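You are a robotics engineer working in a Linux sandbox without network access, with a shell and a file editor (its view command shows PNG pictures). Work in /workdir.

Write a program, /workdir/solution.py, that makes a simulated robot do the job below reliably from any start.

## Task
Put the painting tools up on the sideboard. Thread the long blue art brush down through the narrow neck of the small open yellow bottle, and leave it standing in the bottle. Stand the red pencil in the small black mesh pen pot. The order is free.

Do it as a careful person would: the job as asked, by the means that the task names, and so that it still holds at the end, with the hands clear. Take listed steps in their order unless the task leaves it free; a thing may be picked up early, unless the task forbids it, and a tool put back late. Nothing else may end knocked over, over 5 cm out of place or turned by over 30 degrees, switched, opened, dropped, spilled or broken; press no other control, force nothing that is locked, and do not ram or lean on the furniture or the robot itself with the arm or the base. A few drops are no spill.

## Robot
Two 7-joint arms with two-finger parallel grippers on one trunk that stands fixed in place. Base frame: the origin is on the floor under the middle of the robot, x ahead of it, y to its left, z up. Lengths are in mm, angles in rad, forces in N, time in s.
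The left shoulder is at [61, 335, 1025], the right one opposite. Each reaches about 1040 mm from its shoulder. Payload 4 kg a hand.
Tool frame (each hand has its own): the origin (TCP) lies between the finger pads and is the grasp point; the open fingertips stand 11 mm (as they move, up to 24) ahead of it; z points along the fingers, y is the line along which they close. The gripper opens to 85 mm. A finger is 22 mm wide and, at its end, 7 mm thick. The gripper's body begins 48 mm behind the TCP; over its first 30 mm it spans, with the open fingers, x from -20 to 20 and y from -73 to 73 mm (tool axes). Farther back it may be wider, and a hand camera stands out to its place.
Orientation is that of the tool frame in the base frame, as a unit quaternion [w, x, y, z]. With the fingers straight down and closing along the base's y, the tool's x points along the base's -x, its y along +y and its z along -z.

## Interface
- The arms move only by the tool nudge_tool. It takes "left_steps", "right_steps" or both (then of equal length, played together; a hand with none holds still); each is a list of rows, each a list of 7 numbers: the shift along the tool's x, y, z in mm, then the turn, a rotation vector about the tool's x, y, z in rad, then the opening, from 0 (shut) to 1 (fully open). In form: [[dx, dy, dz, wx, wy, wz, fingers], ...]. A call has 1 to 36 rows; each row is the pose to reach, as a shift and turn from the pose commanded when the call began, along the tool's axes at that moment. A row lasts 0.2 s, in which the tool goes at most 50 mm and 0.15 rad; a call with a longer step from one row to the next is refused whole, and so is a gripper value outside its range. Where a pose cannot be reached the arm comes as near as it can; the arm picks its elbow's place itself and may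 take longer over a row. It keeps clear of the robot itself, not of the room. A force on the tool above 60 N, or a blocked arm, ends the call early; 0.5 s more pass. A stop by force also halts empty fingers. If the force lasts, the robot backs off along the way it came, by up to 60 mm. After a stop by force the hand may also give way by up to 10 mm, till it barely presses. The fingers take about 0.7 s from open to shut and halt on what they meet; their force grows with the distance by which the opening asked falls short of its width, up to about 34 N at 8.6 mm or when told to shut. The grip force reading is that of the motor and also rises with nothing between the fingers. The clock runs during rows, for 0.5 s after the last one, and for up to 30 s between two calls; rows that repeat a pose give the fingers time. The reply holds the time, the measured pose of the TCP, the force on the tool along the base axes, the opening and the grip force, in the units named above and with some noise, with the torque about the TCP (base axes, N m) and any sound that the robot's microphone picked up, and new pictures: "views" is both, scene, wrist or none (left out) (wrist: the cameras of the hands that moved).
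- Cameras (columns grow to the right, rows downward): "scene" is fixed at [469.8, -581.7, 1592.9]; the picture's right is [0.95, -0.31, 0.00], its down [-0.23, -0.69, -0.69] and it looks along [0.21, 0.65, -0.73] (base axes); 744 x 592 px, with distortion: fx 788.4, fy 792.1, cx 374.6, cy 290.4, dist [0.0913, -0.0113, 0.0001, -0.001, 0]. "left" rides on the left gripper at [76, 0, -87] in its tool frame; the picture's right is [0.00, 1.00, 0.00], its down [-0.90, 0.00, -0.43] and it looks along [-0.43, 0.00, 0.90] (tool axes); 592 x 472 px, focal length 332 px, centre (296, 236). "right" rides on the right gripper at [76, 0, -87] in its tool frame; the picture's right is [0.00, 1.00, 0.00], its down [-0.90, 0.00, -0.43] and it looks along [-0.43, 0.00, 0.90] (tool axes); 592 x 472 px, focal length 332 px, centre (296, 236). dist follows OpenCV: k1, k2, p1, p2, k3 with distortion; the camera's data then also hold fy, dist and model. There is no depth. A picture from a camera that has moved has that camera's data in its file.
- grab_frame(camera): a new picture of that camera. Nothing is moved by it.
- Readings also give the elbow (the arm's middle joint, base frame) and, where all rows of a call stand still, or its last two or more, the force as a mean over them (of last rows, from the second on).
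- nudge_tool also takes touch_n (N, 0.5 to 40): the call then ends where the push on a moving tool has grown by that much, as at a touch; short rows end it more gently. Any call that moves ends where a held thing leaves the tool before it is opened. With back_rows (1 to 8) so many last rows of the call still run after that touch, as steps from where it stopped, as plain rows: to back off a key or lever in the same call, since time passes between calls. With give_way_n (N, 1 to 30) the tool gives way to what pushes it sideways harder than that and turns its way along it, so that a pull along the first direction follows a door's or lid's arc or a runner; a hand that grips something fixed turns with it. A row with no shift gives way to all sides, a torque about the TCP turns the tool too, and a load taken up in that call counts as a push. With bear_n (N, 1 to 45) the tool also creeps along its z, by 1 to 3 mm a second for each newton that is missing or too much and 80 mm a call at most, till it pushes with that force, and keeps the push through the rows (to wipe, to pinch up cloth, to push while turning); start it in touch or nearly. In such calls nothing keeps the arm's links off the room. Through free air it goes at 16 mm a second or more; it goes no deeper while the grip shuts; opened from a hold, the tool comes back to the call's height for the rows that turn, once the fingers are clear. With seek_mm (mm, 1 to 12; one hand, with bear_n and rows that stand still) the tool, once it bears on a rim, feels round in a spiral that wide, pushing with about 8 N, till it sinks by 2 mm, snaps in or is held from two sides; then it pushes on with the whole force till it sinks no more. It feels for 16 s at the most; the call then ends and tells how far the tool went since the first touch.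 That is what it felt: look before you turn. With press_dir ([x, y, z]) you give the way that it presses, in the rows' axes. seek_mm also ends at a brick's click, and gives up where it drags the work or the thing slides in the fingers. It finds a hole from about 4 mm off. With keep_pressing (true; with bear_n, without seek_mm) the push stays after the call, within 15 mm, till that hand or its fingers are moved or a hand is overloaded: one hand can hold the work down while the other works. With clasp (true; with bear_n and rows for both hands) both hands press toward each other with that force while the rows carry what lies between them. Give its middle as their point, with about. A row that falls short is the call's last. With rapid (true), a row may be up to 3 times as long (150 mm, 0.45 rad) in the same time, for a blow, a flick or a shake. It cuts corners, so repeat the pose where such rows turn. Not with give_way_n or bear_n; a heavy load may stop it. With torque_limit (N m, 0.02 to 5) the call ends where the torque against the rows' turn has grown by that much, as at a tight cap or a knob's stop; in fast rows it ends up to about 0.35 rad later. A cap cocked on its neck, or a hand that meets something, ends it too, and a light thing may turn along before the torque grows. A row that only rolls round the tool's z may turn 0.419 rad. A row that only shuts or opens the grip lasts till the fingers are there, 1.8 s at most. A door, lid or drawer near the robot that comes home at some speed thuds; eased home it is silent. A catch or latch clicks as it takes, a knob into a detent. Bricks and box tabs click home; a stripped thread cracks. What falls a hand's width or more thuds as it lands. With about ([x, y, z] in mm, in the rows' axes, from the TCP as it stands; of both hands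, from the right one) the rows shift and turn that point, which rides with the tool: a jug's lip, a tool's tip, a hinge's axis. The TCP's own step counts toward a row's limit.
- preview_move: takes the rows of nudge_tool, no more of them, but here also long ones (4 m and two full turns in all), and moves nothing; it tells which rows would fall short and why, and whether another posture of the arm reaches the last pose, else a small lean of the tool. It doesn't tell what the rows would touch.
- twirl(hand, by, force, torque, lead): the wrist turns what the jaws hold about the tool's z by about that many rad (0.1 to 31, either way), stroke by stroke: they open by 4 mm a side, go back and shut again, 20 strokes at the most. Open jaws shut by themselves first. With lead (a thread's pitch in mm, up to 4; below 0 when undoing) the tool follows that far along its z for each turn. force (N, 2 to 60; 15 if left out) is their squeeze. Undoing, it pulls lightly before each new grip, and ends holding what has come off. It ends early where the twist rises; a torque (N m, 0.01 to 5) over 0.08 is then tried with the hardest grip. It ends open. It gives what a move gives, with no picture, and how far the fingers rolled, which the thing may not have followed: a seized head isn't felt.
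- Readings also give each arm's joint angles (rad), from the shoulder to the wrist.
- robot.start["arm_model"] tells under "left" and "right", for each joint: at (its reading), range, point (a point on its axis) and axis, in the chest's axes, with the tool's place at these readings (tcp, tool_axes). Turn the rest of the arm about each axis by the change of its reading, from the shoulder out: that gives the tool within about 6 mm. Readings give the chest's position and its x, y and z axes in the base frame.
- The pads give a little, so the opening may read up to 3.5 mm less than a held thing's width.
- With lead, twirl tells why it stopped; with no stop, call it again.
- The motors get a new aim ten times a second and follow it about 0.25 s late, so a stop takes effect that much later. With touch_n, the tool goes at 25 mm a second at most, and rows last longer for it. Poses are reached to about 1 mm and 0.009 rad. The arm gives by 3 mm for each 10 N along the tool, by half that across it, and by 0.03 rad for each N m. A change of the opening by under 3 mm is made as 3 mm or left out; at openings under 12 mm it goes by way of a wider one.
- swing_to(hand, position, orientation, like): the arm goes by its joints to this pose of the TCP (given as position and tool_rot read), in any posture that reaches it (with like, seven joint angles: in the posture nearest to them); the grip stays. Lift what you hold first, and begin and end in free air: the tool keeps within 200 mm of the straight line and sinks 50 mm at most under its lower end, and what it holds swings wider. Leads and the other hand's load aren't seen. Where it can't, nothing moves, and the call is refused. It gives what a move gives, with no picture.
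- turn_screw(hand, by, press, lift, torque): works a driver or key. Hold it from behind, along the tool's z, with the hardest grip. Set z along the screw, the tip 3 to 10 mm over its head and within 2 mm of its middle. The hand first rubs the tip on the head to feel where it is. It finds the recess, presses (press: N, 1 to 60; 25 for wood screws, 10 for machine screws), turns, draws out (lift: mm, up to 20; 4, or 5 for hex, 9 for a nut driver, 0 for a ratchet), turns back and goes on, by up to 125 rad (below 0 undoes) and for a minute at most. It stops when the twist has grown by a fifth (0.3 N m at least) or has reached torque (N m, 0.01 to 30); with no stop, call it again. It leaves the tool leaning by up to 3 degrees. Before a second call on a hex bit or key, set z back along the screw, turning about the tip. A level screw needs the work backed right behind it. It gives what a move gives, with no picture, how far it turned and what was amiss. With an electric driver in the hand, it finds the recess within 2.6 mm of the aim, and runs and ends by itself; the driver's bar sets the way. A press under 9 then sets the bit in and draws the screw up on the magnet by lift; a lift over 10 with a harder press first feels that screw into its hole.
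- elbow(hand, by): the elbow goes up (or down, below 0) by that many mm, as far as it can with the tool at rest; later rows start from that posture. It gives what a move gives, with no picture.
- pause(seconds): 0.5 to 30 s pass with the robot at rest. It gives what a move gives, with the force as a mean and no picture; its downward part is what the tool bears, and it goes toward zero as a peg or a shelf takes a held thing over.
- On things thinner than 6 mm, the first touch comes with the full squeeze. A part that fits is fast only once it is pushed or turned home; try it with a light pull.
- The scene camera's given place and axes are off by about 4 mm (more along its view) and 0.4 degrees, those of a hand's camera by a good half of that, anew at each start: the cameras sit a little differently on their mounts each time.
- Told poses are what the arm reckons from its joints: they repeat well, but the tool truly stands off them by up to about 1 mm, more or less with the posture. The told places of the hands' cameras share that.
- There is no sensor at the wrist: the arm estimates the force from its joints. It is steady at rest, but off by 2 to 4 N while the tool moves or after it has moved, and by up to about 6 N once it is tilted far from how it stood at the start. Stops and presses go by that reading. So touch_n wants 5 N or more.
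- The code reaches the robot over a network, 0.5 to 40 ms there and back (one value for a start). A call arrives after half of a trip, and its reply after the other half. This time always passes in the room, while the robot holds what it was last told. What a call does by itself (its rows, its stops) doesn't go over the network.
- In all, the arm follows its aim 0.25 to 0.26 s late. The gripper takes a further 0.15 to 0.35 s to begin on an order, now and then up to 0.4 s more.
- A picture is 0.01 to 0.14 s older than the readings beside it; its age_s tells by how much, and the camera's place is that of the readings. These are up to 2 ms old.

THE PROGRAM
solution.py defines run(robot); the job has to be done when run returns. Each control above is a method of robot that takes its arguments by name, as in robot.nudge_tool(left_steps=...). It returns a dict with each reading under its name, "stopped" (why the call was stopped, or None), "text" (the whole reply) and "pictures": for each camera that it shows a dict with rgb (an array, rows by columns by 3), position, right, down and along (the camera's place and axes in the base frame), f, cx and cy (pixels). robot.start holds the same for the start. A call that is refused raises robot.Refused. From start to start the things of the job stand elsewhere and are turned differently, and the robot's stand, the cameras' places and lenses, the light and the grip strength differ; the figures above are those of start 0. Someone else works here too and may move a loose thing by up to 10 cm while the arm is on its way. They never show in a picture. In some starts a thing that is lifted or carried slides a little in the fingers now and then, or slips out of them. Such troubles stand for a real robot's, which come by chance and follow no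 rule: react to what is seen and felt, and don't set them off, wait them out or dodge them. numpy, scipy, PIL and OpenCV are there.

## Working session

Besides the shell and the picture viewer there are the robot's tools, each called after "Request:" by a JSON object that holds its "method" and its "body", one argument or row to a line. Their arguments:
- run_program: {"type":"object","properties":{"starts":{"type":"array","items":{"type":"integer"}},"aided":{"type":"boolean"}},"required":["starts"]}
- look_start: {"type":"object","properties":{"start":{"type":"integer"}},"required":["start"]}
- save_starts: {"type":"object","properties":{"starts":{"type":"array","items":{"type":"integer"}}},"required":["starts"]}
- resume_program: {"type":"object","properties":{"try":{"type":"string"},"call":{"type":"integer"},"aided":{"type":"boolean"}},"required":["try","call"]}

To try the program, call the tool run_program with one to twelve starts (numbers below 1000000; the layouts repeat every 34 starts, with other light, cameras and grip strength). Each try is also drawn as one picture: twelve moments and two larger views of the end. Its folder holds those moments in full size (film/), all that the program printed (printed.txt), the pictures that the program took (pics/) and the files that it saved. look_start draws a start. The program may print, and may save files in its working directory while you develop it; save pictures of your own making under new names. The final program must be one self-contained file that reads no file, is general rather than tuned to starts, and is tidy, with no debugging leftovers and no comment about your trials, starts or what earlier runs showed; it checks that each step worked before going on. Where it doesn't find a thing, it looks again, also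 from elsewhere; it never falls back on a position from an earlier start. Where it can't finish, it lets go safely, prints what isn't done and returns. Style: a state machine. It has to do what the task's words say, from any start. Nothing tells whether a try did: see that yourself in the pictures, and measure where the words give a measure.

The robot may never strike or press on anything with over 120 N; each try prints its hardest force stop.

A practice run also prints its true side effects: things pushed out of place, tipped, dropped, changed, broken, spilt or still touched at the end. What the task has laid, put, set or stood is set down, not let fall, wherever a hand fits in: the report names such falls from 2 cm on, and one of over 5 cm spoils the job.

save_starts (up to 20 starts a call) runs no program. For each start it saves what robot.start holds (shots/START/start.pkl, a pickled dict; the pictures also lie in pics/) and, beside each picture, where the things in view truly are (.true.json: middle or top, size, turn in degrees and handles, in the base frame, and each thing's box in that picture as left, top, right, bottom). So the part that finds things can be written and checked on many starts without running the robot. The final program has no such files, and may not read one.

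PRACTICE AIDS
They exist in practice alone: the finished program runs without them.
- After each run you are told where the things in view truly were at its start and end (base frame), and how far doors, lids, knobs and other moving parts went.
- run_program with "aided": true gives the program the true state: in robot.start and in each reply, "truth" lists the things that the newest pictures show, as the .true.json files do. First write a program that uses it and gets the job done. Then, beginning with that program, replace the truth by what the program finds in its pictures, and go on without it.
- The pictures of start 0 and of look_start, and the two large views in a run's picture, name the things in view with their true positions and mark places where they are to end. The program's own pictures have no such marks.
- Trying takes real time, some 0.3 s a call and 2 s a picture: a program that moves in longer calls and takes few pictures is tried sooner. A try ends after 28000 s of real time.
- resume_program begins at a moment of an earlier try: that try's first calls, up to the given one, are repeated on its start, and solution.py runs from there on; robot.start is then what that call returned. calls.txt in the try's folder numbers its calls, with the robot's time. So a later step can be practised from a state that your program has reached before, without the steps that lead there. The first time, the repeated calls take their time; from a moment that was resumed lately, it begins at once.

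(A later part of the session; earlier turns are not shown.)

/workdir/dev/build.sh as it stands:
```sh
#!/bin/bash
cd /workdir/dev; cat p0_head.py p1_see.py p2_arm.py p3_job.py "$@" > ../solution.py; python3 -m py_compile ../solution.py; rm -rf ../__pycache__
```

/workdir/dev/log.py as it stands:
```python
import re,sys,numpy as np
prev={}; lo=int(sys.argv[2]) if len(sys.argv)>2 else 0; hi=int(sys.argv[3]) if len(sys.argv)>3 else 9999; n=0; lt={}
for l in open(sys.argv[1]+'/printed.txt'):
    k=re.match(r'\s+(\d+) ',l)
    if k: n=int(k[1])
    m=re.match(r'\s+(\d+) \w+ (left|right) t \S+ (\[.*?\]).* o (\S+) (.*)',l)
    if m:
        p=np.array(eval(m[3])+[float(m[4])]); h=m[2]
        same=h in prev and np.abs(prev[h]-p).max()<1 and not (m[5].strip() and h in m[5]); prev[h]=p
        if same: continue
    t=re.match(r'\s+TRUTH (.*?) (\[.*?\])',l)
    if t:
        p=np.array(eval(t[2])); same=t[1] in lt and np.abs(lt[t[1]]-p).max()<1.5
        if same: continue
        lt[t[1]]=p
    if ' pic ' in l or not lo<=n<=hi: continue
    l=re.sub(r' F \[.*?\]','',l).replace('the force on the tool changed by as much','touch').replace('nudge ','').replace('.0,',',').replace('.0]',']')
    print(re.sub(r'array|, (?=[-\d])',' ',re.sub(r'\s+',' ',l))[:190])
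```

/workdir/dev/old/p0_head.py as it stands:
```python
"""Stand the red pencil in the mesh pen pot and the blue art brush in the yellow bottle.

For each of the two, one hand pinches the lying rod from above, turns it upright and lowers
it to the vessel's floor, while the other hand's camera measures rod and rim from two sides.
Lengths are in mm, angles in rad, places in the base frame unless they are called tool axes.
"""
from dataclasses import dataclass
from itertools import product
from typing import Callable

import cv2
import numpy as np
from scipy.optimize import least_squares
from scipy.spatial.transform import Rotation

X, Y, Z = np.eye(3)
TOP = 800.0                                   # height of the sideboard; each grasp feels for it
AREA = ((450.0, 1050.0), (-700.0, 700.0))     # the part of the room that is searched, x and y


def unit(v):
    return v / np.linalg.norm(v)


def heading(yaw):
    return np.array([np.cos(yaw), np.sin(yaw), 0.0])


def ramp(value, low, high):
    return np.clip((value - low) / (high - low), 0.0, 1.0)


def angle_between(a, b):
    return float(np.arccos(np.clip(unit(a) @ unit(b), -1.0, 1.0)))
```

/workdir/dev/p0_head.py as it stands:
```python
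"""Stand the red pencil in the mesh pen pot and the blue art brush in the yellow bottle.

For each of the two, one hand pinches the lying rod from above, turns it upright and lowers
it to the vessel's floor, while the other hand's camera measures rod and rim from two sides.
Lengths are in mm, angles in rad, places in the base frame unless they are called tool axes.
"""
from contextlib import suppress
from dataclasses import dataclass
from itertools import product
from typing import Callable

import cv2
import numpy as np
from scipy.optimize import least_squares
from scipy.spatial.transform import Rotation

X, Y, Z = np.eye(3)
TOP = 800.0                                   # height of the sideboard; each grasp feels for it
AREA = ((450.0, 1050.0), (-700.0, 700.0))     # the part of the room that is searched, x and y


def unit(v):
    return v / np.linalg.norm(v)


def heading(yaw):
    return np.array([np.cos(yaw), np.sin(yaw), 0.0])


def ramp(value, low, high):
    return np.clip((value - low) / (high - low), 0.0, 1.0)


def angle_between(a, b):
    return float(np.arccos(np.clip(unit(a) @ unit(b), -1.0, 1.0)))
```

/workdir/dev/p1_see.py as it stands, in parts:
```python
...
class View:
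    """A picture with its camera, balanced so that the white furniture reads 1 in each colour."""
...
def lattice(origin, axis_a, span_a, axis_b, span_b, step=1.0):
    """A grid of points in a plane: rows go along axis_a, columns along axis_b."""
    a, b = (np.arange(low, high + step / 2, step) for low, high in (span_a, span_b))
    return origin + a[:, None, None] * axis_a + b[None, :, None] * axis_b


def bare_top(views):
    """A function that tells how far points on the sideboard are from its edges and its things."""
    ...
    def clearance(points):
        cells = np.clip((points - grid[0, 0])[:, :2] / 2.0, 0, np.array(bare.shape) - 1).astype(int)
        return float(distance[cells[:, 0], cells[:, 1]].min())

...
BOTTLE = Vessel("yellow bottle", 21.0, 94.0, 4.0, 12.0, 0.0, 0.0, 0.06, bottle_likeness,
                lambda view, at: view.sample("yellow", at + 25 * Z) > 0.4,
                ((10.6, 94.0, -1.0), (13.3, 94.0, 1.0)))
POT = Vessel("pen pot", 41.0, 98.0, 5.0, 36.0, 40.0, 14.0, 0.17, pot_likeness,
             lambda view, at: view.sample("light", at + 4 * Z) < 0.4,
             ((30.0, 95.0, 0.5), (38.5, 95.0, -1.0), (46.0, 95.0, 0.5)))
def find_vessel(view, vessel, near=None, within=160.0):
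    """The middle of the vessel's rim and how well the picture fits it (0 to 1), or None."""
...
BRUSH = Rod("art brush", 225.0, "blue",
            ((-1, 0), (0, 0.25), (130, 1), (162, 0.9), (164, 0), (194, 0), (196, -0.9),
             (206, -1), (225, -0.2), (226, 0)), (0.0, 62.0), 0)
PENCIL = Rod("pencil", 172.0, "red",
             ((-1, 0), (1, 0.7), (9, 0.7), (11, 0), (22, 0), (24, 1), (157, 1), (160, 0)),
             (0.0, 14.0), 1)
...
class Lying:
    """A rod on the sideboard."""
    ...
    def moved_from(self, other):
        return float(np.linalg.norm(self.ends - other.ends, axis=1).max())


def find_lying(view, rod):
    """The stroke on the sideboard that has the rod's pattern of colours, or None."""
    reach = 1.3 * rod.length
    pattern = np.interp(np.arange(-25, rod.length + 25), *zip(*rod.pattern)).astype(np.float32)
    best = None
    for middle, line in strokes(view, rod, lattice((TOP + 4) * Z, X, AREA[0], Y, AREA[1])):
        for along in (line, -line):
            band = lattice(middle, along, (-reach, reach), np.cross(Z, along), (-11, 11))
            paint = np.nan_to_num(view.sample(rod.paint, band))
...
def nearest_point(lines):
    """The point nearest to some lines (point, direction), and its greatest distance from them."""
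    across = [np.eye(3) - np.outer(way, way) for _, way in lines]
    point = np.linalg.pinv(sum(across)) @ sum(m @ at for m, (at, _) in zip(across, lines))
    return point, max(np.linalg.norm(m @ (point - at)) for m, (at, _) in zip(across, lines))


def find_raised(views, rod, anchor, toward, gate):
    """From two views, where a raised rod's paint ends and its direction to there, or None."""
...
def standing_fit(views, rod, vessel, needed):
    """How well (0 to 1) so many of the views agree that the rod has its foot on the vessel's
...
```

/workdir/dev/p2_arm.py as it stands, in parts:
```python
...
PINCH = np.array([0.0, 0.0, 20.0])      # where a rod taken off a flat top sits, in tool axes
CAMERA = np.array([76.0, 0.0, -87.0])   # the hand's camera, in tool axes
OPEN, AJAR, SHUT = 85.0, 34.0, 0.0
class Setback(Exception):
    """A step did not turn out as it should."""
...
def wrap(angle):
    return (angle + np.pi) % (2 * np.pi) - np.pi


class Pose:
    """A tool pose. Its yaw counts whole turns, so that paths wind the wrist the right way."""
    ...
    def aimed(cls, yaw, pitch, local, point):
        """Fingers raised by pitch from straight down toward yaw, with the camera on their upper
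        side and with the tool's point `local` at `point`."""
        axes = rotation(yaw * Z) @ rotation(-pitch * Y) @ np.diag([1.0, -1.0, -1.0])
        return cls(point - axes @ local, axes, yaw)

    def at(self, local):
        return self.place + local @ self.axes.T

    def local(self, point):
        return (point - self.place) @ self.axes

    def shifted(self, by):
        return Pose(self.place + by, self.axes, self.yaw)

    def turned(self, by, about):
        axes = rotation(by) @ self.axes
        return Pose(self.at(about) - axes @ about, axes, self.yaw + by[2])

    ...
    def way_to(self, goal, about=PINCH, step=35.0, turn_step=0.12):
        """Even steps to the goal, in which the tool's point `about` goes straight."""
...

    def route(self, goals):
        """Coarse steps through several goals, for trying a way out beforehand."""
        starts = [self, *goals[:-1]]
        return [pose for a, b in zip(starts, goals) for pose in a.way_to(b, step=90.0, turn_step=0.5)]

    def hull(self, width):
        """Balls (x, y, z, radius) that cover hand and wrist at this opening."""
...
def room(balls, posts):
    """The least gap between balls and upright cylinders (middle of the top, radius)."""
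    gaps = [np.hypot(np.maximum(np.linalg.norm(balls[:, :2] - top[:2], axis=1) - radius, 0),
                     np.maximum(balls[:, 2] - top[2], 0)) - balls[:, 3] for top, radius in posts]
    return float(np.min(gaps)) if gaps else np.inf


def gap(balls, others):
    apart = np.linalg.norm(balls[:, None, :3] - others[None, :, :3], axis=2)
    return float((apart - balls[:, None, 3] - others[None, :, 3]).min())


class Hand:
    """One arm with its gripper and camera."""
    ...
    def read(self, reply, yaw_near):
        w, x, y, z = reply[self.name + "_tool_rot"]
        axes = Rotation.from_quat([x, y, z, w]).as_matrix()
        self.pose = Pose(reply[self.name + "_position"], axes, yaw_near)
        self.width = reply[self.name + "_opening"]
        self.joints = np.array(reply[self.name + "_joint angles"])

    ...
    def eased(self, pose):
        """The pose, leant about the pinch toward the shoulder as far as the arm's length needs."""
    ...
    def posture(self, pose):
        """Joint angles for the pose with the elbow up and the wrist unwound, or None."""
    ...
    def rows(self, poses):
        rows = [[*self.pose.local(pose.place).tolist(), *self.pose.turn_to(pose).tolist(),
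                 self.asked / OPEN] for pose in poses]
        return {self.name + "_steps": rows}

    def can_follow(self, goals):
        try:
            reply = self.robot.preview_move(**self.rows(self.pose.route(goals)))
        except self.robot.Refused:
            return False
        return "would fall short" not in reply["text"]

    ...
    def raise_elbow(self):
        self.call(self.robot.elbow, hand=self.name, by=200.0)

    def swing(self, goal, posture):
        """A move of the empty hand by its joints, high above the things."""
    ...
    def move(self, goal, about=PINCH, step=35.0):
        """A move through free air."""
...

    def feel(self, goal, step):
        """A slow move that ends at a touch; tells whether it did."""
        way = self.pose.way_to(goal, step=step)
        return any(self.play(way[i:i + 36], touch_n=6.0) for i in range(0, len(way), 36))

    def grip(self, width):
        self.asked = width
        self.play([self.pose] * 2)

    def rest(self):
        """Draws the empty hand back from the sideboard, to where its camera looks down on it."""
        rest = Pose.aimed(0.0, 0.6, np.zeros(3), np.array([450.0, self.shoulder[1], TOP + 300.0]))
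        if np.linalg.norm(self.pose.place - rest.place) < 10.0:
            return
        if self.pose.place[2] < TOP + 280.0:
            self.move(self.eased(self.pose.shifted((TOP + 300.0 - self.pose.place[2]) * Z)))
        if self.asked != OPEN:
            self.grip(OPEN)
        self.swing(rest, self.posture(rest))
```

View /workdir/dev/o.png

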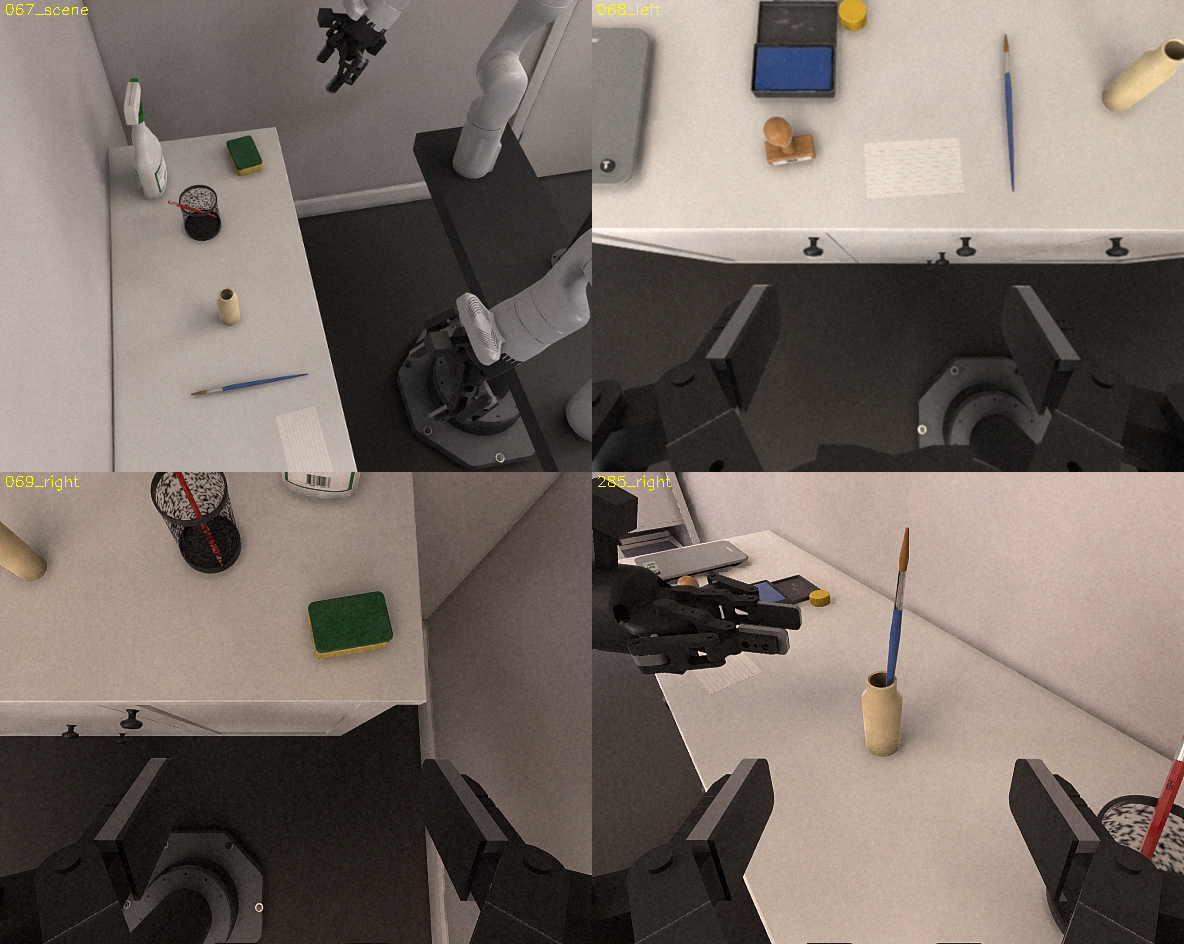

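```bash
cd /workdir/dev; python3 - <<'E'
s=open('p2_arm.py').read()
old=s[s.index('    def rest(self):'):]
s=s.replace(old,'''    def rest(self):
        """Draws the empty hand back from the sideboard, to where its camera looks over it."""
        rest = Pose.aimed(-0.25 * self.side, 0.9, np.zeros(3),
                          np.array([510.0, 275.0 * self.side, TOP + 360.0]))
        if np.linalg.norm(self.pose.place - rest.place) < 10.0 and self.asked == OPEN:
            return
        self.asked = OPEN if self.pose.place[2] > TOP + 280.0 else self.asked
        if self.pose.place[2] < TOP + 280.0:
            self.move(self.eased(self.pose.shifted((TOP + 300.0 - self.pose.place[2]) * Z)))
        if self.width < OPEN - 3.0:
            self.grip(OPEN)
        self.swing(rest, self.posture(rest))
''')
s=s.replace('''        self.asked = OPEN if self.pose.place[2] > TOP + 280.0 else self.asked
''','').replace('''        if self.width < OPEN - 3.0:
            self.grip(OPEN)''','''        if self.asked != OPEN:
            self.grip(OPEN)''')
s=s.replace('''    def route(self, goals):
        """Coarse steps through several goals, for trying a way out beforehand."""
        starts = [self, *goals[:-1]]
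        return [pose for a, b in zip(starts, goals) for pose in a.way_to(b, step=90.0, turn_step=0.5)]
''','''    def route(self, goals, about=PINCH, step=35.0, turn_step=0.2):
        """The steps through several goals, for trying a way out beforehand."""
        legs = zip([self, *goals[:-1]], goals)
        return [pose for a, b in legs for pose in a.way_to(b, about, step, turn_step)]
''')
s=s.replace('''            reply = self.robot.preview_move(**self.rows(self.pose.route(goals)))
''','''            route = self.pose.route(goals, step=90.0, turn_step=0.5)
            reply = self.robot.preview_move(**self.rows(route))
''')
s=s.replace('''    def feel(self, goal, step):''','''    def travel(self, goal, posts, balls, about=PINCH):
        """A move that goes over the posts where the balls round a pose would meet them."""
        ways = [[goal]] + [[self.eased(end.shifted(max(height - end.at(about)[2], 0.0) * Z))
                            for end in (self.pose, goal)] + [goal]
                           for height in TOP + np.arange(200.0, 350.0, 40.0)]
        enough = min(room(balls(self.pose), posts), room(balls(goal), posts), 18.0) - 3.0
        for way in ways:
            if all(room(balls(pose), posts) >= enough for pose in self.pose.route(way, about)):
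                for pose in way:
                    self.move(pose, about)
                return
        raise Setback(f"the {self.name} arm has no free way")

    def feel(self, goal, step):''')
open('p2_arm.py','w').write(s)
E
cat > p3_job.py <<'E'


# ---------------------------------------------------------------- the job

HOLD = 135.0            # from the foot to the pinch: the fingers then stay well above the rim
CLEAR = 35.0            # how high above the rims a rod is carried
SURE = 0.9              # the fit of a lying rod that shows whole


class Room:
    """The robot, and what its pictures have shown of the vessels."""

    def __init__(self, robot):
        self.robot = robot
        self.hands = [Hand(robot, "left"), Hand(robot, "right")]
        self.rims = {}          # vessel: middle of its rim
        self.filled = {}        # vessel: the rod that has been let go in it

    def other(self, hand):
        return self.hands[hand is self.hands[0]]

    def rest(self):
        for hand in sorted(self.hands, key=lambda hand: -hand.pose.place[2]):
            hand.rest()

    def view(self, camera):
        return View(self.robot.grab_frame(camera=camera)["pictures"][camera])

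    def look(self, *cameras):
        """Takes pictures and notes where they show the vessels; the nearest camera counts."""
        views = [self.view(camera) for camera in cameras]
        for vessel in (BOTTLE, POT):
            for view in views:
                found = find_vessel(view, vessel)
                if found and found[1] > 0.7:
                    view.rims[vessel] = found[0]
            seen = [view for view in views if vessel in view.rims]
            if seen:
                nearest = min(seen, key=lambda view: np.linalg.norm(view.rims[vessel] - view.place))
                self.rims[vessel] = nearest.rims[vessel]
        return views

    def posts(self, but=None):
        """Upright cylinders round the vessels and the rods that stand in them."""
        posts = [(rim, vessel.radius) for vessel, rim in self.rims.items() if vessel is not but]
        posts += [(self.rims[vessel] + (rod.length - vessel.depth) * Z, 2.0 * vessel.bore)
                  for vessel, rod in self.filled.items() if vessel is not but]
        return posts

    def carry_height(self):
        return TOP + max(BOTTLE.height, POT.height) + CLEAR


@dataclass
class Grasp:
    """A way to take a lying rod from above."""
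    hand: Hand
    foot: int               # the end that will go down
    hold: float             # from that end to the pinch
    yaw: float

    def pose(self, lying):
        up = unit(lying.ends[1 - self.foot] - lying.ends[self.foot])
        yaw = self.yaw + wrap(np.arctan2(up[1], up[0]) - self.yaw)
        return self.hand.eased(Pose.aimed(yaw, 0.0, PINCH, lying.ends[self.foot] + self.hold * up))

    def above(self, lying, height):
        return self.hand.eased(self.pose(lying).shifted(height * Z))


class Job:
    """Puts one rod into one vessel. Each state is a method that returns the next, or None."""

    MAX_SETBACKS = 8
    MAX_STEPS = 100

    def __init__(self, world, rod, vessel):
        self.world, self.rod, self.vessel = world, rod, vessel
        self.lying = None       # the rod on the sideboard
        self.grasp = None
        self.foot = None        # the held rod's foot, in tool axes
        self.up = None          # its direction from the foot, in tool axes
        self.yaw = None         # the way the hand points at the vessel
        self.eyes = None        # the two poses from which the other hand watches
        self.retries = 0        # setbacks since the rod was taken up
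        self.done = False

    def run(self):
        state, setbacks = self.recheck if self.done else self.locate, 0
        for _ in range(self.MAX_STEPS):
            try:
                state = state()
            except Setback as setback:
                print(f"The {self.rod.name}: {setback}.")
                state, setbacks = self.recover, setbacks + 1
            if state is None or setbacks > self.MAX_SETBACKS:
                break
        if state is not None:
            self.give_up()

    @property
    def hand(self):
        return self.grasp.hand

    @property
    def watcher(self):
        return self.world.other(self.hand)

    @property
    def holding(self):
        return self.grasp is not None and self.hand.holding

    @property
    def rim(self):
        return self.world.rims[self.vessel]

    # ---- finding

    def stands(self, views, needed=2):
        """Notes and tells whether the views show the rod standing in the vessel."""
        self.done = standing_fit(views, self.rod, self.vessel, needed) > 0.7
        if self.done:
            self.world.filled[self.vessel] = self.rod
        return self.done

    def lies(self, views, fit):
        """Notes where the views best show the rod lying; tells whether that will do."""
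        seen = [lying for view in views if (lying := find_lying(view, self.rod))
                and room(lying.balls(), self.world.posts()) > -12.0]
        self.lying = max(seen, key=lambda lying: lying.fit, default=None)
        return self.lying is not None and self.lying.fit >= fit and self.vessel in self.world.rims

    def locate(self):
        self.world.rest()
        views = self.world.look("scene", "left", "right")
        if self.stands(views):
            return None
        return self.approach if self.lies(views, SURE) else self.search

    def search(self):
        """Looks along the sideboard with each hand in turn."""
        views = self.world.look("scene")
        for hand in self.world.hands:
            for y, yaw in ((450.0, 0.0), (120.0, 0.0), (-50.0, -0.6)):
                hand.move(Pose.aimed(hand.side * yaw, 0.8, PINCH,
                                     np.array([610.0, hand.side * y, TOP + 300.0])))
                views += self.world.look(hand.name)
                if self.lies(views[-1:], SURE):
                    return self.approach
            hand.rest()
            if self.stands(views):
                return None
        if self.lies(views, 0.7):
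            return self.approach
        raise Setback("cannot see " + (f"the {self.vessel.name}" if self.lying else "it"))

    # ---- picking up

    def grasps(self, lying, holds):
        """The grasps that the arms reach and that leave room round the hand, the best first."""
        posts, ranked = self.world.posts(), []
        for hand, foot, hold, turns in product(self.world.hands, (0, 1), holds, (-1, 0, 1)):
            up = lying.ends[1 - foot] - lying.ends[foot]
            grasp = Grasp(hand, foot, hold, np.arctan2(up[1], up[0]) + 2 * np.pi * turns)
            winding = abs(grasp.yaw - hand.bearing(lying.ends[foot] + hold * unit(up)))
            if winding > 3.3:
                continue
            pose = grasp.pose(lying)
            pitch, roll = np.abs(pose.axes[2, :2])
            free = min(room(p.hull(AJAR), posts) for p in (pose, grasp.above(lying, 130.0)))
            if pitch < 0.27 and roll < 0.15 and free > 4.0:
                cost = (8 * pitch + 16 * roll + 1.8 * (foot != self.rod.foot) + max(22 - free, 0) / 6
                        + abs(hold - HOLD) / 30 + abs(hand.bearing(self.rim)) + 0.1 * winding)
                ranked.append((cost, grasp))
        return [grasp for _, grasp in sorted(ranked, key=lambda item: item[0])]

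    def choose_grasp(self):
        """A grasp to work with, else any by which the rod can be laid somewhere better."""
        for holds in ((HOLD, HOLD - 12.0), np.arange(25.0, 160.0, 14.0)):
            for grasp in self.grasps(self.lying, holds)[:8]:
                if grasp.hand.can_follow([grasp.above(self.lying, 130.0), grasp.pose(self.lying)]):
                    return grasp
        raise Setback("there is no way to take hold of it")

    def approach(self):
        """Hovers over the rod till two looks agree on where it lies."""
        for _ in range(4):
            self.grasp, before = self.choose_grasp(), self.lying
            self.watcher.rest()
            self.hand.asked = OPEN
            self.hand.travel(self.grasp.above(before, 130.0), self.world.posts(),
                             lambda pose: pose.hull(OPEN))
            own, scene = self.world.look(self.hand.name, "scene")
            if self.lies([own], 0.8):
                if self.lying.moved_from(before) < 20.0:
                    return self.descend
            elif not self.lies([own, scene], 0.7):
                raise Setback("it is not where it was")
        raise Setback("it does not show clearly")

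    def has_room(self):
        return room(self.grasp.pose(self.lying).hull(AJAR), self.world.posts()) > 0.0

    def descend(self):
        """Comes down round the rod, with a last look at it on the way."""
        hand, before = self.hand, self.lying
        if not self.has_room():
            return self.approach
        hand.asked = AJAR
        hand.move(self.grasp.above(before, 45.0))
        seen = find_lying(self.world.look(hand.name, "scene")[0], self.rod)
        if seen and seen.fit >= SURE:
            self.lying, stayed = seen, seen.moved_from(before) < 12.0
        else:
            stayed = seen is not None and seen.beside(before.ends) < 8.0
        if stayed and self.has_room():
            return self.pinch
        hand.move(hand.eased(hand.pose.shifted(85.0 * Z)))
        return self.approach

    def pinch(self):
        """Feels for the top with the fingertips and shuts them just above it."""
        hand, pose = self.hand, self.grasp.pose(self.lying)
        hand.move(pose.shifted(10.0 * Z), step=15.0)
        corners = np.array([(x, y, 23.0) for x in (-10, 10) for y in (-AJAR / 2 - 5, AJAR / 2 + 5)])
        for _ in range(2):
            if not hand.feel(pose.shifted(-12.0 * Z), 1.2):
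                raise Setback("the fingers felt no top")
            if hand.pose.at(corners)[:, 2].min() < TOP + 2.5:
                break
        else:
            raise Setback("the fingers came down on something")
        rise = 1.5 - abs(pose.axes[2, 1]) * (AJAR - 8.0) / 2
        hand.move(hand.pose.shifted(max(rise, 0.5) * Z))
        hand.grip(SHUT)
        if not hand.holding:
            raise Setback("the fingers shut on nothing that fits")
        return self.lift

    def lift(self):
        """Checks where along the rod the fingers are, and raises it above the rims."""
        hand, foot = self.hand, self.grasp.foot
        seen = find_lying(self.world.look(hand.name, "scene")[0], self.rod)
        if (seen and seen.beside(hand.pose.at(PINCH)[None]) < 10.0
                and seen.moved_from(self.lying) > 15.0):
            hand.grip(AJAR)
            raise Setback("it lies otherwise in the fingers than planned")
        ends = hand.pose.local(self.lying.ends) * (1, 0, 1)
        self.foot, self.up, self.retries = ends[foot], unit(ends[1 - foot] - ends[foot]), 0
        hand.move(hand.eased(hand.pose.shifted(25.0 * Z)), step=10.0)
        self.rise()
        return self.carry if self.well_held() else self.lay_down

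    # ---- the held rod

    def well_held(self):
        """Whether the foot can reach the vessel's floor with the hand about level above the rim."""
        return ((PINCH - self.foot) @ self.up > self.vessel.depth + 14.0
                and angle_between(self.up, X) < 0.6)

    def load(self, pose):
        """Balls that cover the hand and the held rod."""
        ends = pose.at(self.foot + np.outer([0.0, self.rod.length], self.up))
        return np.vstack([pose.hull(10.0), Lying(ends, 1.0).balls()])

    def rise(self):
        """Goes straight up till fingers and foot are above the rims."""
        hand = self.hand
        height = self.world.carry_height() - hand.pose.at(np.array([self.foot, PINCH]))[:, 2].min()
        if height > 3.0:
            hand.move(hand.eased(hand.pose.shifted(height * Z)), step=20.0)

    def upright(self, foot_at, yaw, lean=0.0):
        """The pose in which the held rod stands on that point, leaning away from the hand."""
        pose = Pose.aimed(yaw, np.pi / 2, self.foot, foot_at)
        now, wanted = pose.axes @ self.up, np.cos(lean) * Z + np.sin(lean) * heading(yaw)
        axis = np.cross(now, wanted)
        axis *= angle_between(now, wanted) / max(np.linalg.norm(axis), 1e-9)
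        return pose.turned(axis, self.foot)

    def perch(self, yaw):
        """The point of the vessel's floor on which the foot is to stand."""
        return self.rim - self.vessel.depth * Z + self.vessel.perch * heading(yaw)

    def standing_poses(self, yaw):
        """The hand's poses with the rod over the vessel, on its floor, and leant to its rim."""
        return [self.upright(np.append(self.rim[:2], self.world.carry_height()), yaw),
                self.upright(self.perch(yaw), yaw),
                self.upright(self.perch(yaw), yaw, self.vessel.lean)]

    # ---- putting in

    def carry(self):
        """Turns the rod upright, in the arm's own plane, and brings its foot over the vessel."""
        hand, posts = self.hand, self.world.posts(but=self.vessel)
        self.watcher.rest()
        bearing = hand.bearing(self.rim)
        yaws = [yaw for yaw in bearing - hand.side * np.array([0.3, 0.05, 0.55, -0.2, 0.8])
                if all(room(pose.hull(AJAR), posts) > 10.0 for pose in self.standing_poses(yaw))]
        if yaws and hand.pose.axes[2, 2] < -0.7:
            turn = hand.bearing(hand.pose.place) - hand.pose.yaw
            if abs(turn) > 0.7:
                hand.travel(hand.eased(hand.pose.turned(turn * Z, PINCH)), posts, self.load)
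            hand.raise_elbow()
            hand.travel(self.standing_poses(yaws[0])[0], posts, self.load, about=self.foot)
        for self.yaw in yaws:
            poses = self.standing_poses(self.yaw)
            if hand.can_follow(poses):
                if hand.pose.way_to(poses[0], step=5.0, turn_step=0.03)[1:]:
                    hand.travel(poses[0], posts, self.load, about=self.foot)
                self.post_watcher(poses)
                return self.align
        raise Setback(f"there is no way to bring it to the {self.vessel.name}")

    def post_watcher(self, avoid):
        """Brings the other hand to the first of two poses from which it sees the rim."""
        watcher, posts = self.watcher, self.world.posts()
        avoid = np.vstack([pose.hull(AJAR) for pose in avoid])
        for (distance, dip), turns in product(((310.0, 0.58), (350.0, 0.7), (400.0, 0.8)),
                                              ((1.65, 0.95), (1.45, 0.85), (1.9, 1.25))):
            aim = CAMERA + distance * np.array([-np.sin(0.27), 0.0, np.cos(0.27)])
            eyes = [Pose.aimed(self.yaw + self.hand.side * turn, np.pi / 2 - dip + 0.27, aim,
                               self.rim + 35.0 * Z) for turn in turns]
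            high = eyes[0].shifted(max(TOP + 290.0 - eyes[0].place[2], 0.0) * Z)
            balls = np.vstack([pose.hull(OPEN) for pose in high.route(eyes)])
            if room(balls, posts) < 25.0 or gap(balls, avoid) < 25.0:
                continue
            postures = [watcher.posture(pose) for pose in (high, *eyes)]
            if all(posture is not None for posture in postures):
                watcher.swing(high, postures[0])
                if watcher.can_follow(eyes):
                    self.eyes = eyes
                    return
        raise Setback(f"there is no place from which to watch the {self.vessel.name}")

    def watch(self):
        """Pictures from both eye poses, the newest last, and the rim that they agree on."""
        watcher, vessel = self.watcher, self.vessel
        self.eyes.sort(key=lambda eye: np.linalg.norm(eye.place - watcher.pose.place))
        views = []
        for eye in self.eyes:
            if np.linalg.norm(eye.place - watcher.pose.place) > 5.0:
                watcher.move(eye, about=eye.local(self.rim) if views else PINCH)
            views.append(self.world.view(watcher.name))
            if found := find_vessel(views[-1], vessel, near=self.rim):
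                views[-1].rims[vessel] = found[0]
        if all(view.rims for view in views):
            rim, miss = nearest_point([(view.place, unit(view.rims[vessel] - view.place))
                                       for view in views])
            if miss < 0.2 * vessel.bore and abs(rim[2] - TOP - vessel.height) < 12.0:
                return views, rim
        return views, None

    def sight_held(self, views):
        """Where the held rod's paint ends below the fingers and the way down the rod, or None."""
        pose = self.hand.pose
        return find_raised(views, self.rod, pose.at(PINCH), -pose.axes @ self.up, 30.0)

    def align(self):
        """Measures rod and rim in the same pictures and sets the foot just over the opening."""
        hand = self.hand
        for _ in range(6):
            views, rim = self.watch()
            if rim is None:
                self.world.look("scene", self.watcher.name)
                rim, seen = self.rim, None
            else:
                self.world.rims[self.vessel], seen = rim, self.sight_held(views)
            if seen is not None:
                end, down = seen
                foot = end + self.rod.bare[self.grasp.foot] * down
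                self.foot, self.up = hand.pose.local(foot), -down @ hand.pose.axes
                if not self.well_held():
                    return self.lay_down
            if np.linalg.norm((rim - hand.pose.at(PINCH))[:2]) > 45.0:
                self.rise()
                return self.carry
            if seen is None:
                continue
            error = foot - rim
            if (np.linalg.norm(error[:2]) < 0.13 * self.vessel.bore and error[2] < 25.0
                    and angle_between(down, -Z) < 0.03):
                return self.enter
            hand.move(self.upright(rim + 18.0 * Z, self.yaw), about=self.foot, step=12.0)
        raise Setback(f"cannot line it up with the {self.vessel.name}")

    def enter(self):
        """Lowers the foot through the opening and checks that the rod runs through it."""
        if not self.hand.feel(self.upright(self.rim - 25.0 * Z, self.yaw), 3.0):
            views, rim = self.watch()
            seen = self.sight_held(views)
            if rim is not None and seen is not None:
                end, down = seen
                miss = end + down * (rim[2] - end[2]) / down[2] - rim
                if np.linalg.norm(miss) < 0.5 * self.vessel.bore and angle_between(down, -Z) < 0.08:
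                    return self.lower
        self.rise()
        return self.align

    def lower(self):
        """Goes down till the foot is felt on the floor, with the vessel still round it."""
        hand, floor = self.hand, self.perch(self.yaw)
        touched = (hand.feel(self.upright(floor + 12.0 * Z, self.yaw), 4.0)
                   or hand.feel(self.upright(floor - 12.0 * Z, self.yaw), 1.0))
        if touched and hand.pose.at(self.foot)[2] < floor[2] + 30.0:
            rim = self.watch()[1]
            if rim is None or np.linalg.norm((rim - self.rim)[:2]) < self.vessel.bore:
                return self.release
        self.rise()
        return self.align

    def release(self):
        """Leans the rod to the rim, lets go and draws back."""
        hand = self.hand
        leant = self.upright(hand.pose.at(self.foot) + Z, self.yaw, self.vessel.lean)
        hand.move(leant, about=self.foot, step=8.0)
        self.world.filled[self.vessel] = self.rod
        hand.grip(16.0)
        hand.grip(AJAR)
        hand.move(hand.pose.shifted(-90.0 * hand.pose.axes[:, 2]), step=15.0)
        return self.verify

    def verify(self):
        """Checks that the rod stands by itself, and draws both hands back."""
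        if not self.stands(self.watch()[0]):
            raise Setback(f"it is not seen standing in the {self.vessel.name}")
        self.world.rest()
        return None

    def recheck(self):
        """Checks that the rod still stands, now that the hands are clear."""
        self.world.rest()
        return None if self.stands(self.world.look("scene", "left", "right"), 1) else self.search

    # ---- setbacks

    def beds(self, clearance):
        """Poses that lay the held rod on bare top, where it can be taken well; nearest first."""
        hand, beds = self.hand, []
        pitch = np.clip(np.arctan2(self.up[2], self.up[0]), -0.4, 0.4)
        places = lattice((TOP + 4.0) * Z, X, (600, 760), Y, (-400, 400), 20.0).reshape(-1, 3)
        for place, yaw in product(places, np.arange(-4, 5) * np.pi / 4):
            if clearance(place[None]) < 45.0 or abs(yaw - hand.bearing(place)) > 3.3:
                continue
            offsets = (self.foot - PINCH) @ self.up + np.array([0.0, self.rod.length])
            ends = place + np.outer(offsets, heading(yaw))
            lying = Lying(ends[::-1] if self.grasp.foot else ends, 1.0)
            if clearance(lying.balls()[:, :3]) > 30.0:
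                cost = np.linalg.norm(place - hand.pose.place) + 80.0 * abs(yaw - hand.pose.yaw)
                beds.append((cost, lying, Pose.aimed(yaw, pitch, PINCH, place)))
        for _, lying, pose in sorted(beds, key=lambda bed: bed[0]):
            if (angle_between(hand.eased(pose).axes[:, 2], pose.axes[:, 2]) < 0.05
                    and room(pose.hull(AJAR), self.world.posts()) > 25.0
                    and self.grasps(lying, (HOLD,))):
                yield pose

    def lay_down(self):
        """Puts the held rod back on the sideboard, to take it afresh."""
        hand = self.hand
        self.rise()
        self.watcher.rest()
        for pose in islice(self.beds(bare_top(self.world.look("scene", self.watcher.name))), 8):
            above = hand.eased(pose.shifted((self.world.carry_height() - TOP) * Z))
            if hand.can_follow([above, pose]):
                hand.travel(above, self.world.posts(), self.load, about=self.foot)
                self.set_down(pose.shifted(-12.0 * Z))
                return self.locate
        raise Setback("there is no place to lay it down")

    def set_down(self, goal):
        """Goes toward the goal till something bears the rod, lets go and comes up again."""
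        hand = self.hand
        if hand.feel(goal, 2.5):
            hand.move(hand.pose.shifted(1.5 * Z))
        hand.grip(AJAR)
        self.back_off()

    def back_off(self):
        hand = self.hand
        hand.move(hand.eased(hand.pose.shifted(-80.0 * hand.pose.axes[:, 2])), step=20.0)

    def recover(self):
        """Gets the hands clear and starts over from what they hold."""
        if self.holding:
            self.retries += 1
            self.rise()
            self.watcher.rest()
            self.world.look("scene", self.watcher.name)
            return self.carry if self.retries < 2 and self.well_held() else self.lay_down
        if self.grasp and self.hand.asked != OPEN:
            self.hand.grip(AJAR)
            self.back_off()
        self.grasp = None
        return self.locate

    def give_up(self):
        """Sets down what is held and draws the hands back."""
        with suppress(Setback):
            if self.holding:
                self.lay_down()
        with suppress(Setback):
            if self.holding:
                self.set_down(self.hand.pose.shifted((TOP + 15.0 - self.hand.pose.place[2]) * Z))
        for hand in self.world.hands:
            with suppress(Setback):
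                if not hand.holding:
                    hand.rest()


def run(robot):
    world = Room(robot)
    jobs = [Job(world, PENCIL, POT), Job(world, BRUSH, BOTTLE)]
    for job in jobs + jobs:         # the second round checks each job, or takes it up again
        job.run()
    for job in jobs:
        if job.done:
            print(f"Done: the {job.rod.name} stands in the {job.vessel.name}.")
        else:
            print(f"Not done: the {job.rod.name} does not stand in the {job.vessel.name}.")
E
python3 - <<'E'
s=open('p0_head.py').read()
s=s.replace('import product','import islice, product')
open('p0_head.py','w').write(s)
s=open('p1_see.py').read()
s=s.replace('''        return float(np.linalg.norm(self.ends - other.ends, axis=1).max())
''','''        return float(np.linalg.norm(self.ends - other.ends, axis=1).max())

    def beside(self, points):
        """How far the farthest of the points is from the rod's line."""
        along = unit(self.ends[1] - self.ends[0])
        return float(np.linalg.norm(np.cross(points - self.ends[0], along), axis=1).max())

    def balls(self):
        """Balls (x, y, z, radius) along the rod."""
        return np.column_stack([np.linspace(*self.ends, 16), np.full(16, 4.0)])
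''')
open('p1_see.py','w').write(s)
E
cat > p9_dev.py <<'E'


# ---- DEV ONLY
import builtins
_log = open("trace.txt", "w")
def _p(*a): builtins.print(*a, file=_log, flush=True)
def print(*a): _p("SAY", *a); builtins.print(*a)
class Spy:
    def __init__(s, robot):
        s._r = robot; s.start = robot.start; s.Refused = robot.Refused; s.T = {}; s.n = 0
        s.truth(robot.start)
    def truth(s, r):
        for t in r.get("truth") or []:
            if t["name"] in ("pencil", "art brush", "pen pot", "gum bottle"):
                v = (t["centre"], t.get("yaw"), t.get("tilt"), t.get("foot_top_z"))
                if s.T.get(t["name"]) != v: _p("      TRUTH", t["name"], *v)
                s.T[t["name"]] = v
    def __getattr__(s, name):
        f = getattr(s._r, name)
        def call(**k):
            s.n += 1
            r = f(**k)
            if name == "preview_move":
                if "would fall short" in r["text"]: _p("   ", s.n, "preview", r["text"][:200])
            elif name == "grab_frame": _p("   ", s.n, "pic", k["camera"])
            else:
                for h in ("left", "right"):
                    if h + "_position" in r:
                        _p("   ", s.n, name[:5], h, "t", r["t"], r[h + "_position"], "q", [round(q, 1) for q in r[h + "_joint angles"]], "el", [round(e) for e in r[h + "_elbow"]], "F", r[h + "_contact_force"], "o", r[h + "_opening"], (r["stopped"] or "")[:90], *[l for l in r["text"].split("\n") if "sound" in l or "heard" in l])
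            s.truth(r)
            return r
        return call
def _spy(name):
    f = globals()[name]
    def g(*a, **k):
        r = f(*a, **k); _p("      ", name, r if not hasattr(r, "ends") else (r.ends[:, :2].round(1).tolist(), round(r.fit, 2))); return r
    globals()[name] = g
def _state(name):
    f = getattr(Job, name)
    def g(self): _p("STATE", self.rod.name, name); return f(self)
    setattr(Job, name, g)
np.set_printoptions(precision=3, suppress=True, legacy="1.25")
for _n in ("find_raised", "find_lying", "nearest_point", "standing_fit"): _spy(_n)
for _n in "locate search approach descend pinch lift carry align enter lower release verify recheck lay_down recover give_up".split(): _state(_n)
_run = run
def run(robot): _run(Spy(robot))
E
sed -i "s#/printed.txt#/trace.txt#" log.py
cat > sum.py <<'E'
import sys,re,glob,numpy as np
for d in sys.argv[1:]:
    L=open(d+'/trace.txt').read().split('\n'); out=[]; el={'left':0,'right':0}; ez=9999; q5=0;T={}; n=0; fits=[]; t=0
    for l in L:
        k=re.match(r'\s+(\d+) ',l)
        if k: n=int(k[1])
        m=re.match(r'STATE (pencil|art brush) (.*)',l)
        if m: out.append({'recheck':'chk'}.get(m[2],m[2][:3]))
        m=re.match(r'SAY (.*)',l)
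        if m and not m[1].startswith('Done'): out.append('<%d %s>'%(n,m[1]))
        m=re.match(r'\s+standing_fit (\S+)',l)
        if m and float(m[1])>0.2: out.append('(%.2f)'%float(m[1]))
        m=re.search(r'(left|right) t (\S+) \[.*?\] q (\[.*?\]) el (\[.*?\])',l)
        if m:
            e=eval(m[4]); el[m[1]]=max(el[m[1]],abs(e[1])); ez=min(ez,e[2]); q5=max(q5,abs(eval(m[3])[4])); t=m[2]
        m=re.match(r'\s+TRUTH (.*?) (\[.*?\]) (\S+) (\S+) (\[.*\])',l)
        if m:
            p=np.array(eval(m[2]))
            if m[1] in T and np.abs(p-T[m[1]][0]).max()>3.5 and (m[1] in ('pen pot','gum bottle') or max(p[2],T[m[1]][0][2])<807): out.append('{%d %s moved %s}'%(n,m[1],(p-T[m[1]][0]).astype(int)))
            T[m[1]]=(p,m[4],m[5])
    s=' '.join(out).replace('loc app des pin lif','PICK').replace('car ali ent low rel ver','PUT')
    print(d[5:],s); print('     t',t,'n',n,'elbow',*el.values(),ez,'q5',q5,[(k[:3],v[1],v[2]) for k,v in T.items() if k in('pencil','art brush')])
E
./build.sh p9_dev.py
```

```text
(no output)
```

Request:
{"method": "run_program", "body": {
  "starts": [1,26,6,18,2,3],
  "aided": true
}}

```text
start 1: the program ran to its end; ended at 185 s after 115 calls; force stops 0; side effects: none; picture: runs/006_start1/film.png
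truly, at the start (base frame, mm): pencil middle [680.0, -120.0, 804.0], turned 0.0 degrees; pen pot middle [750.0, -220.0, 849.0], turned 0.0 degrees; art brush middle [700.0, 170.0, 805.0], turned 0.0 degrees; gum bottle middle [720.0, 20.0, 847.0], turned 0.0 degrees; index card middle [620.0, 300.0, 800.0], turned -86.0 degrees
truly, at the end (base frame, mm): pencil middle [777.0, -206.0, 889.0], turned -154.0 degrees; pen pot middle [750.0, -220.0, 849.0], turned 0.0 degrees; art brush middle [727.0, 13.0, 916.0], turned -36.0 degrees; gum bottle middle [720.0, 20.0, 847.0], turned 0.0 degrees; index card middle [620.0, 300.0, 800.0], turned -86.0 degrees; spray bottle trigger middle [844.0, -406.0, 1025.0], turned to -0.0 degrees (shut 0.0, open 20.0); sponge middle [630.0, -400.0, 816.0]; rubber stamp middle [640.0, 460.0, 839.0], turned -80.0 degrees; spray bottle middle [850.0, -370.0, 935.0], turned 80.0 degrees
truly, parts that move: spray bottle trigger turns from 0 (shut) to 20 (open) degrees: -0 at the start, -0 to -0 on the way, -0 at the end; top sideboard drawer slides from 0 (shut) to 308 (open) mm: 0 at the start, 0 to 0 on the way, 0 at the end; right sideboard door turns from 0 (shut) to 108 (open) degrees: 0 at the start, 0 to 0 on the way, 0 at the end; middle sideboard drawer slides from 0 (shut) to 308 (open) mm: 0 at the start, 0 to 0 on the way, 0 at the end
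Done: the pencil stands in the pen pot.
Done: the art brush stands in the yellow bottle.

start 26: the program ran to its end; ended at 190 s after 127 calls; force stops 0; side effects: none; picture: runs/006_start26/film.png
truly, at the start (base frame, mm): pencil middle [730.0, -170.0, 804.0], turned 0.0 degrees; pen pot middle [800.0, -270.0, 849.0], turned 0.0 degrees; art brush middle [750.0, 120.0, 805.0], turned 0.0 degrees; gum bottle middle [770.0, -30.0, 847.0], turned 0.0 degrees; index card middle [670.0, 250.0, 800.0], turned -86.0 degrees; rubber stamp middle [690.0, 410.0, 839.0], turned -80.0 degrees
truly, at the end (base frame, mm): pencil middle [828.0, -259.0, 889.0], turned -161.0 degrees; pen pot middle [800.0, -270.0, 849.0], turned 0.0 degrees; art brush middle [777.0, -37.0, 916.0], turned -40.0 degrees; gum bottle middle [769.0, -29.0, 847.0], turned 0.0 degrees; index card middle [670.0, 250.0, 800.0], turned -86.0 degrees; rubber stamp middle [690.0, 410.0, 839.0], turned -80.0 degrees; sponge middle [680.0, -450.0, 816.0]; spray bottle trigger middle [894.0, -456.0, 1025.0], turned to -0.0 degrees (shut 0.0, open 20.0)
truly, parts that move: spray bottle trigger turns from 0 (shut) to 20 (open) degrees: -0 at the start, -0 to -0 on the way, -0 at the end; top sideboard drawer slides from 0 (shut) to 308 (open) mm: 0 at the start, 0 to 0 on the way, 0 at the end; right sideboard door turns from 0 (shut) to 108 (open) degrees: 0 at the start, 0 to 0 on the way, 0 at the end; middle sideboard drawer slides from 0 (shut) to 308 (open) mm: 0 at the start, 0 to 0 on the way, 0 at the end
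Done: the pencil stands in the pen pot.
Done: the art brush stands in the yellow bottle.

start 6: the program ran to its end; ended at 723 s after 479 calls; force stops 0; side effects: none; picture: runs/006_start6/film.png
truly, at the start (base frame, mm): pencil middle [680.0, -220.0, 804.0], turned 0.0 degrees; pen pot middle [750.0, -320.0, 849.0], turned 0.0 degrees; art brush middle [700.0, 70.0, 805.0], turned 0.0 degrees; gum bottle middle [720.0, -80.0, 847.0], turned 0.0 degrees; index card middle [620.0, 200.0, 800.0], turned -86.0 degrees; sponge middle [630.0, -500.0, 816.0]; rubber stamp middle [640.0, 360.0, 839.0], turned -80.0 degrees
truly, at the end (base frame, mm): pencil middle [751.0, -241.0, 804.0], turned 2.0 degrees; pen pot middle [750.0, -320.0, 849.0], turned 0.0 degrees; art brush middle [726.0, -86.0, 916.0], turned -47.0 degrees; gum bottle middle [719.0, -79.0, 847.0], turned 0.0 degrees; rubber stamp middle [640.0, 360.0, 839.0], turned -80.0 degrees; index card middle [620.0, 200.0, 800.0], turned -86.0 degrees; spray bottle trigger middle [844.0, -506.0, 1025.0], turned to -0.0 degrees (shut 0.0, open 20.0); sponge middle [630.0, -500.0, 816.0]; ink pad middle [790.0, 360.0, 808.0], turned -90.0 degrees
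truly, parts that move: spray bottle trigger turns from 0 (shut) to 20 (open) degrees: -0 at the start, -0 to -0 on the way, -0 at the end; top sideboard drawer slides from 0 (shut) to 308 (open) mm: 0 at the start, 0 to 0 on the way, 0 at the end; right sideboard door turns from 0 (shut) to 108 (open) degrees: 0 at the start, 0 to 0 on the way, 0 at the end; middle sideboard drawer slides from 0 (shut) to 308 (open) mm: 0 at the start, 0 to 0 on the way, 0 at the end
The pencil: it lies otherwise in the fingers than planned.
The pencil: it lies otherwise in the fingers than planned.
The pencil: it lies otherwise in the fingers than planned.
The pencil: it lies otherwise in the fingers than planned.
The pencil: it lies otherwise in the fingers than planned.
The pencil: it lies otherwise in the fingers than planned.
The pencil: it lies otherwise in the fingers than planned.
The pencil: it lies otherwise in the fingers than planned.
The pencil: it lies otherwise in the fingers than planned.
The pencil: it lies otherwise in the fingers than planned.
The pencil: it lies otherwise in the fingers than planned.
The pencil: it lies otherwise in the fingers than planned.
The pencil: it lies otherwise in the fingers than planned.
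The pencil: it lies otherwise in the fingers than planned.
The pencil: it lies otherwise in the fingers than planned.
The pencil: it lies otherwise in the fingers than planned.
The pencil: it lies otherwise in the fingers than planned.
The pencil: it lies otherwise in the fingers than planned.
Not done: the pencil does not stand in the pen pot.
Done: the art brush stands in the yellow bottle.

start 18: the program ran to its end; ended at 183 s after 115 calls; force stops 0; side effects: none; picture: runs/006_start18/film.png
truly, at the start (base frame, mm): pencil middle [680.0, -20.0, 804.0], turned 0.0 degrees; pen pot middle [750.0, -120.0, 849.0], turned 0.0 degrees; art brush middle [700.0, 270.0, 805.0], turned 0.0 degrees; gum bottle middle [720.0, 120.0, 847.0], turned 0.0 degrees; sponge middle [630.0, -300.0, 816.0]; index card middle [620.0, 400.0, 800.0], turned -86.0 degrees
truly, at the end (base frame, mm): pencil middle [777.0, -105.0, 888.0], turned -146.0 degrees; pen pot middle [750.0, -120.0, 849.0], turned 0.0 degrees; art brush middle [727.0, 115.0, 916.0], turned -28.0 degrees; gum bottle middle [719.0, 120.0, 847.0], turned 0.0 degrees; spray bottle trigger middle [844.0, -306.0, 1025.0], turned to -0.0 degrees (shut 0.0, open 20.0); sponge middle [630.0, -300.0, 816.0]; index card middle [620.0, 400.0, 800.0], turned -86.0 degrees; spray bottle middle [850.0, -270.0, 935.0], turned 80.0 degrees
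truly, parts that move: spray bottle trigger turns from 0 (shut) to 20 (open) degrees: -0 at the start, -0 to -0 on the way, -0 at the end; top sideboard drawer slides from 0 (shut) to 308 (open) mm: 0 at the start, 0 to 0 on the way, 0 at the end; right sideboard door turns from 0 (shut) to 108 (open) degrees: 0 at the start, 0 to 0 on the way, 0 at the end; middle sideboard drawer slides from 0 (shut) to 308 (open) mm: 0 at the start, 0 to 0 on the way, 0 at the end
Done: the pencil stands in the pen pot.
Done: the art brush stands in the yellow bottle.

start 2: the program ran to its end; ended at 217 s after 146 calls; force stops 0; side effects: none; picture: runs/006_start2/film.png
truly, at the start (base frame, mm): pencil middle [680.0, -120.0, 804.0], turned 0.0 degrees; pen pot middle [750.0, -220.0, 849.0], turned 0.0 degrees; art brush middle [700.0, 170.0, 805.0], turned 0.0 degrees; gum bottle middle [720.0, 20.0, 847.0], turned 0.0 degrees; index card middle [620.0, 300.0, 800.0], turned -86.0 degrees
truly, at the end (base frame, mm): pencil middle [778.0, -207.0, 889.0], turned -156.0 degrees; pen pot middle [750.0, -219.0, 849.0], turned 0.0 degrees; art brush middle [727.0, 14.0, 916.0], turned -35.0 degrees; gum bottle middle [720.0, 20.0, 847.0], turned 0.0 degrees; index card middle [620.0, 300.0, 800.0], turned -86.0 degrees; spray bottle trigger middle [844.0, -406.0, 1025.0], turned to -0.0 degrees (shut 0.0, open 20.0); sponge middle [630.0, -400.0, 816.0]; rubber stamp middle [640.0, 460.0, 839.0], turned -80.0 degrees; spray bottle middle [850.0, -370.0, 935.0], turned 80.0 degrees
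truly, parts that move: spray bottle trigger turns from 0 (shut) to 20 (open) degrees: -0 at the start, -0 to -0 on the way, -0 at the end; top sideboard drawer slides from 0 (shut) to 308 (open) mm: 0 at the start, 0 to 0 on the way, 0 at the end; right sideboard door turns from 0 (shut) to 108 (open) degrees: 0 at the start, 0 to 0 on the way, 0 at the end; middle sideboard drawer slides from 0 (shut) to 308 (open) mm: 0 at the start, 0 to 0 on the way, 0 at the end
The pencil: it left the fingers.
Done: the pencil stands in the pen pot.
Done: the art brush stands in the yellow bottle.

start 3: the program ran to its end; ended at 190 s after 127 calls; force stops 0; side effects: none; picture: runs/006_start3/film.png
truly, at the start (base frame, mm): pencil middle [680.0, -120.0, 804.0], turned 0.0 degrees; pen pot middle [750.0, -220.0, 849.0], turned 0.0 degrees; art brush middle [700.0, 170.0, 805.0], turned 0.0 degrees; gum bottle middle [720.0, 20.0, 847.0], turned 0.0 degrees
truly, at the end (base frame, mm): pencil middle [778.0, -207.0, 889.0], turned -157.0 degrees; pen pot middle [750.0, -220.0, 849.0], turned 0.0 degrees; art brush middle [726.0, 17.0, 916.0], turned -38.0 degrees; gum bottle middle [719.0, 21.0, 847.0], turned 0.0 degrees; index card middle [620.0, 300.0, 800.0], turned -86.0 degrees; spray bottle trigger middle [844.0, -406.0, 1025.0], turned to -0.0 degrees (shut 0.0, open 20.0); sponge middle [630.0, -400.0, 816.0]; rubber stamp middle [640.0, 460.0, 839.0], turned -80.0 degrees; spray bottle middle [850.0, -370.0, 935.0], turned 80.0 degrees
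truly, parts that move: spray bottle trigger turns from 0 (shut) to 20 (open) degrees: -0 at the start, -0 to -0 on the way, -0 at the end; top sideboard drawer slides from 0 (shut) to 308 (open) mm: 0 at the start, 0 to 0 on the way, 0 at the end; right sideboard door turns from 0 (shut) to 108 (open) degrees: 0 at the start, 0 to 0 on the way, 0 at the end; middle sideboard drawer slides from 0 (shut) to 308 (open) mm: 0 at the start, 0 to 0 on the way, 0 at the end
Done: the pencil stands in the pen pot.
Done: the art brush stands in the yellow bottle.
```

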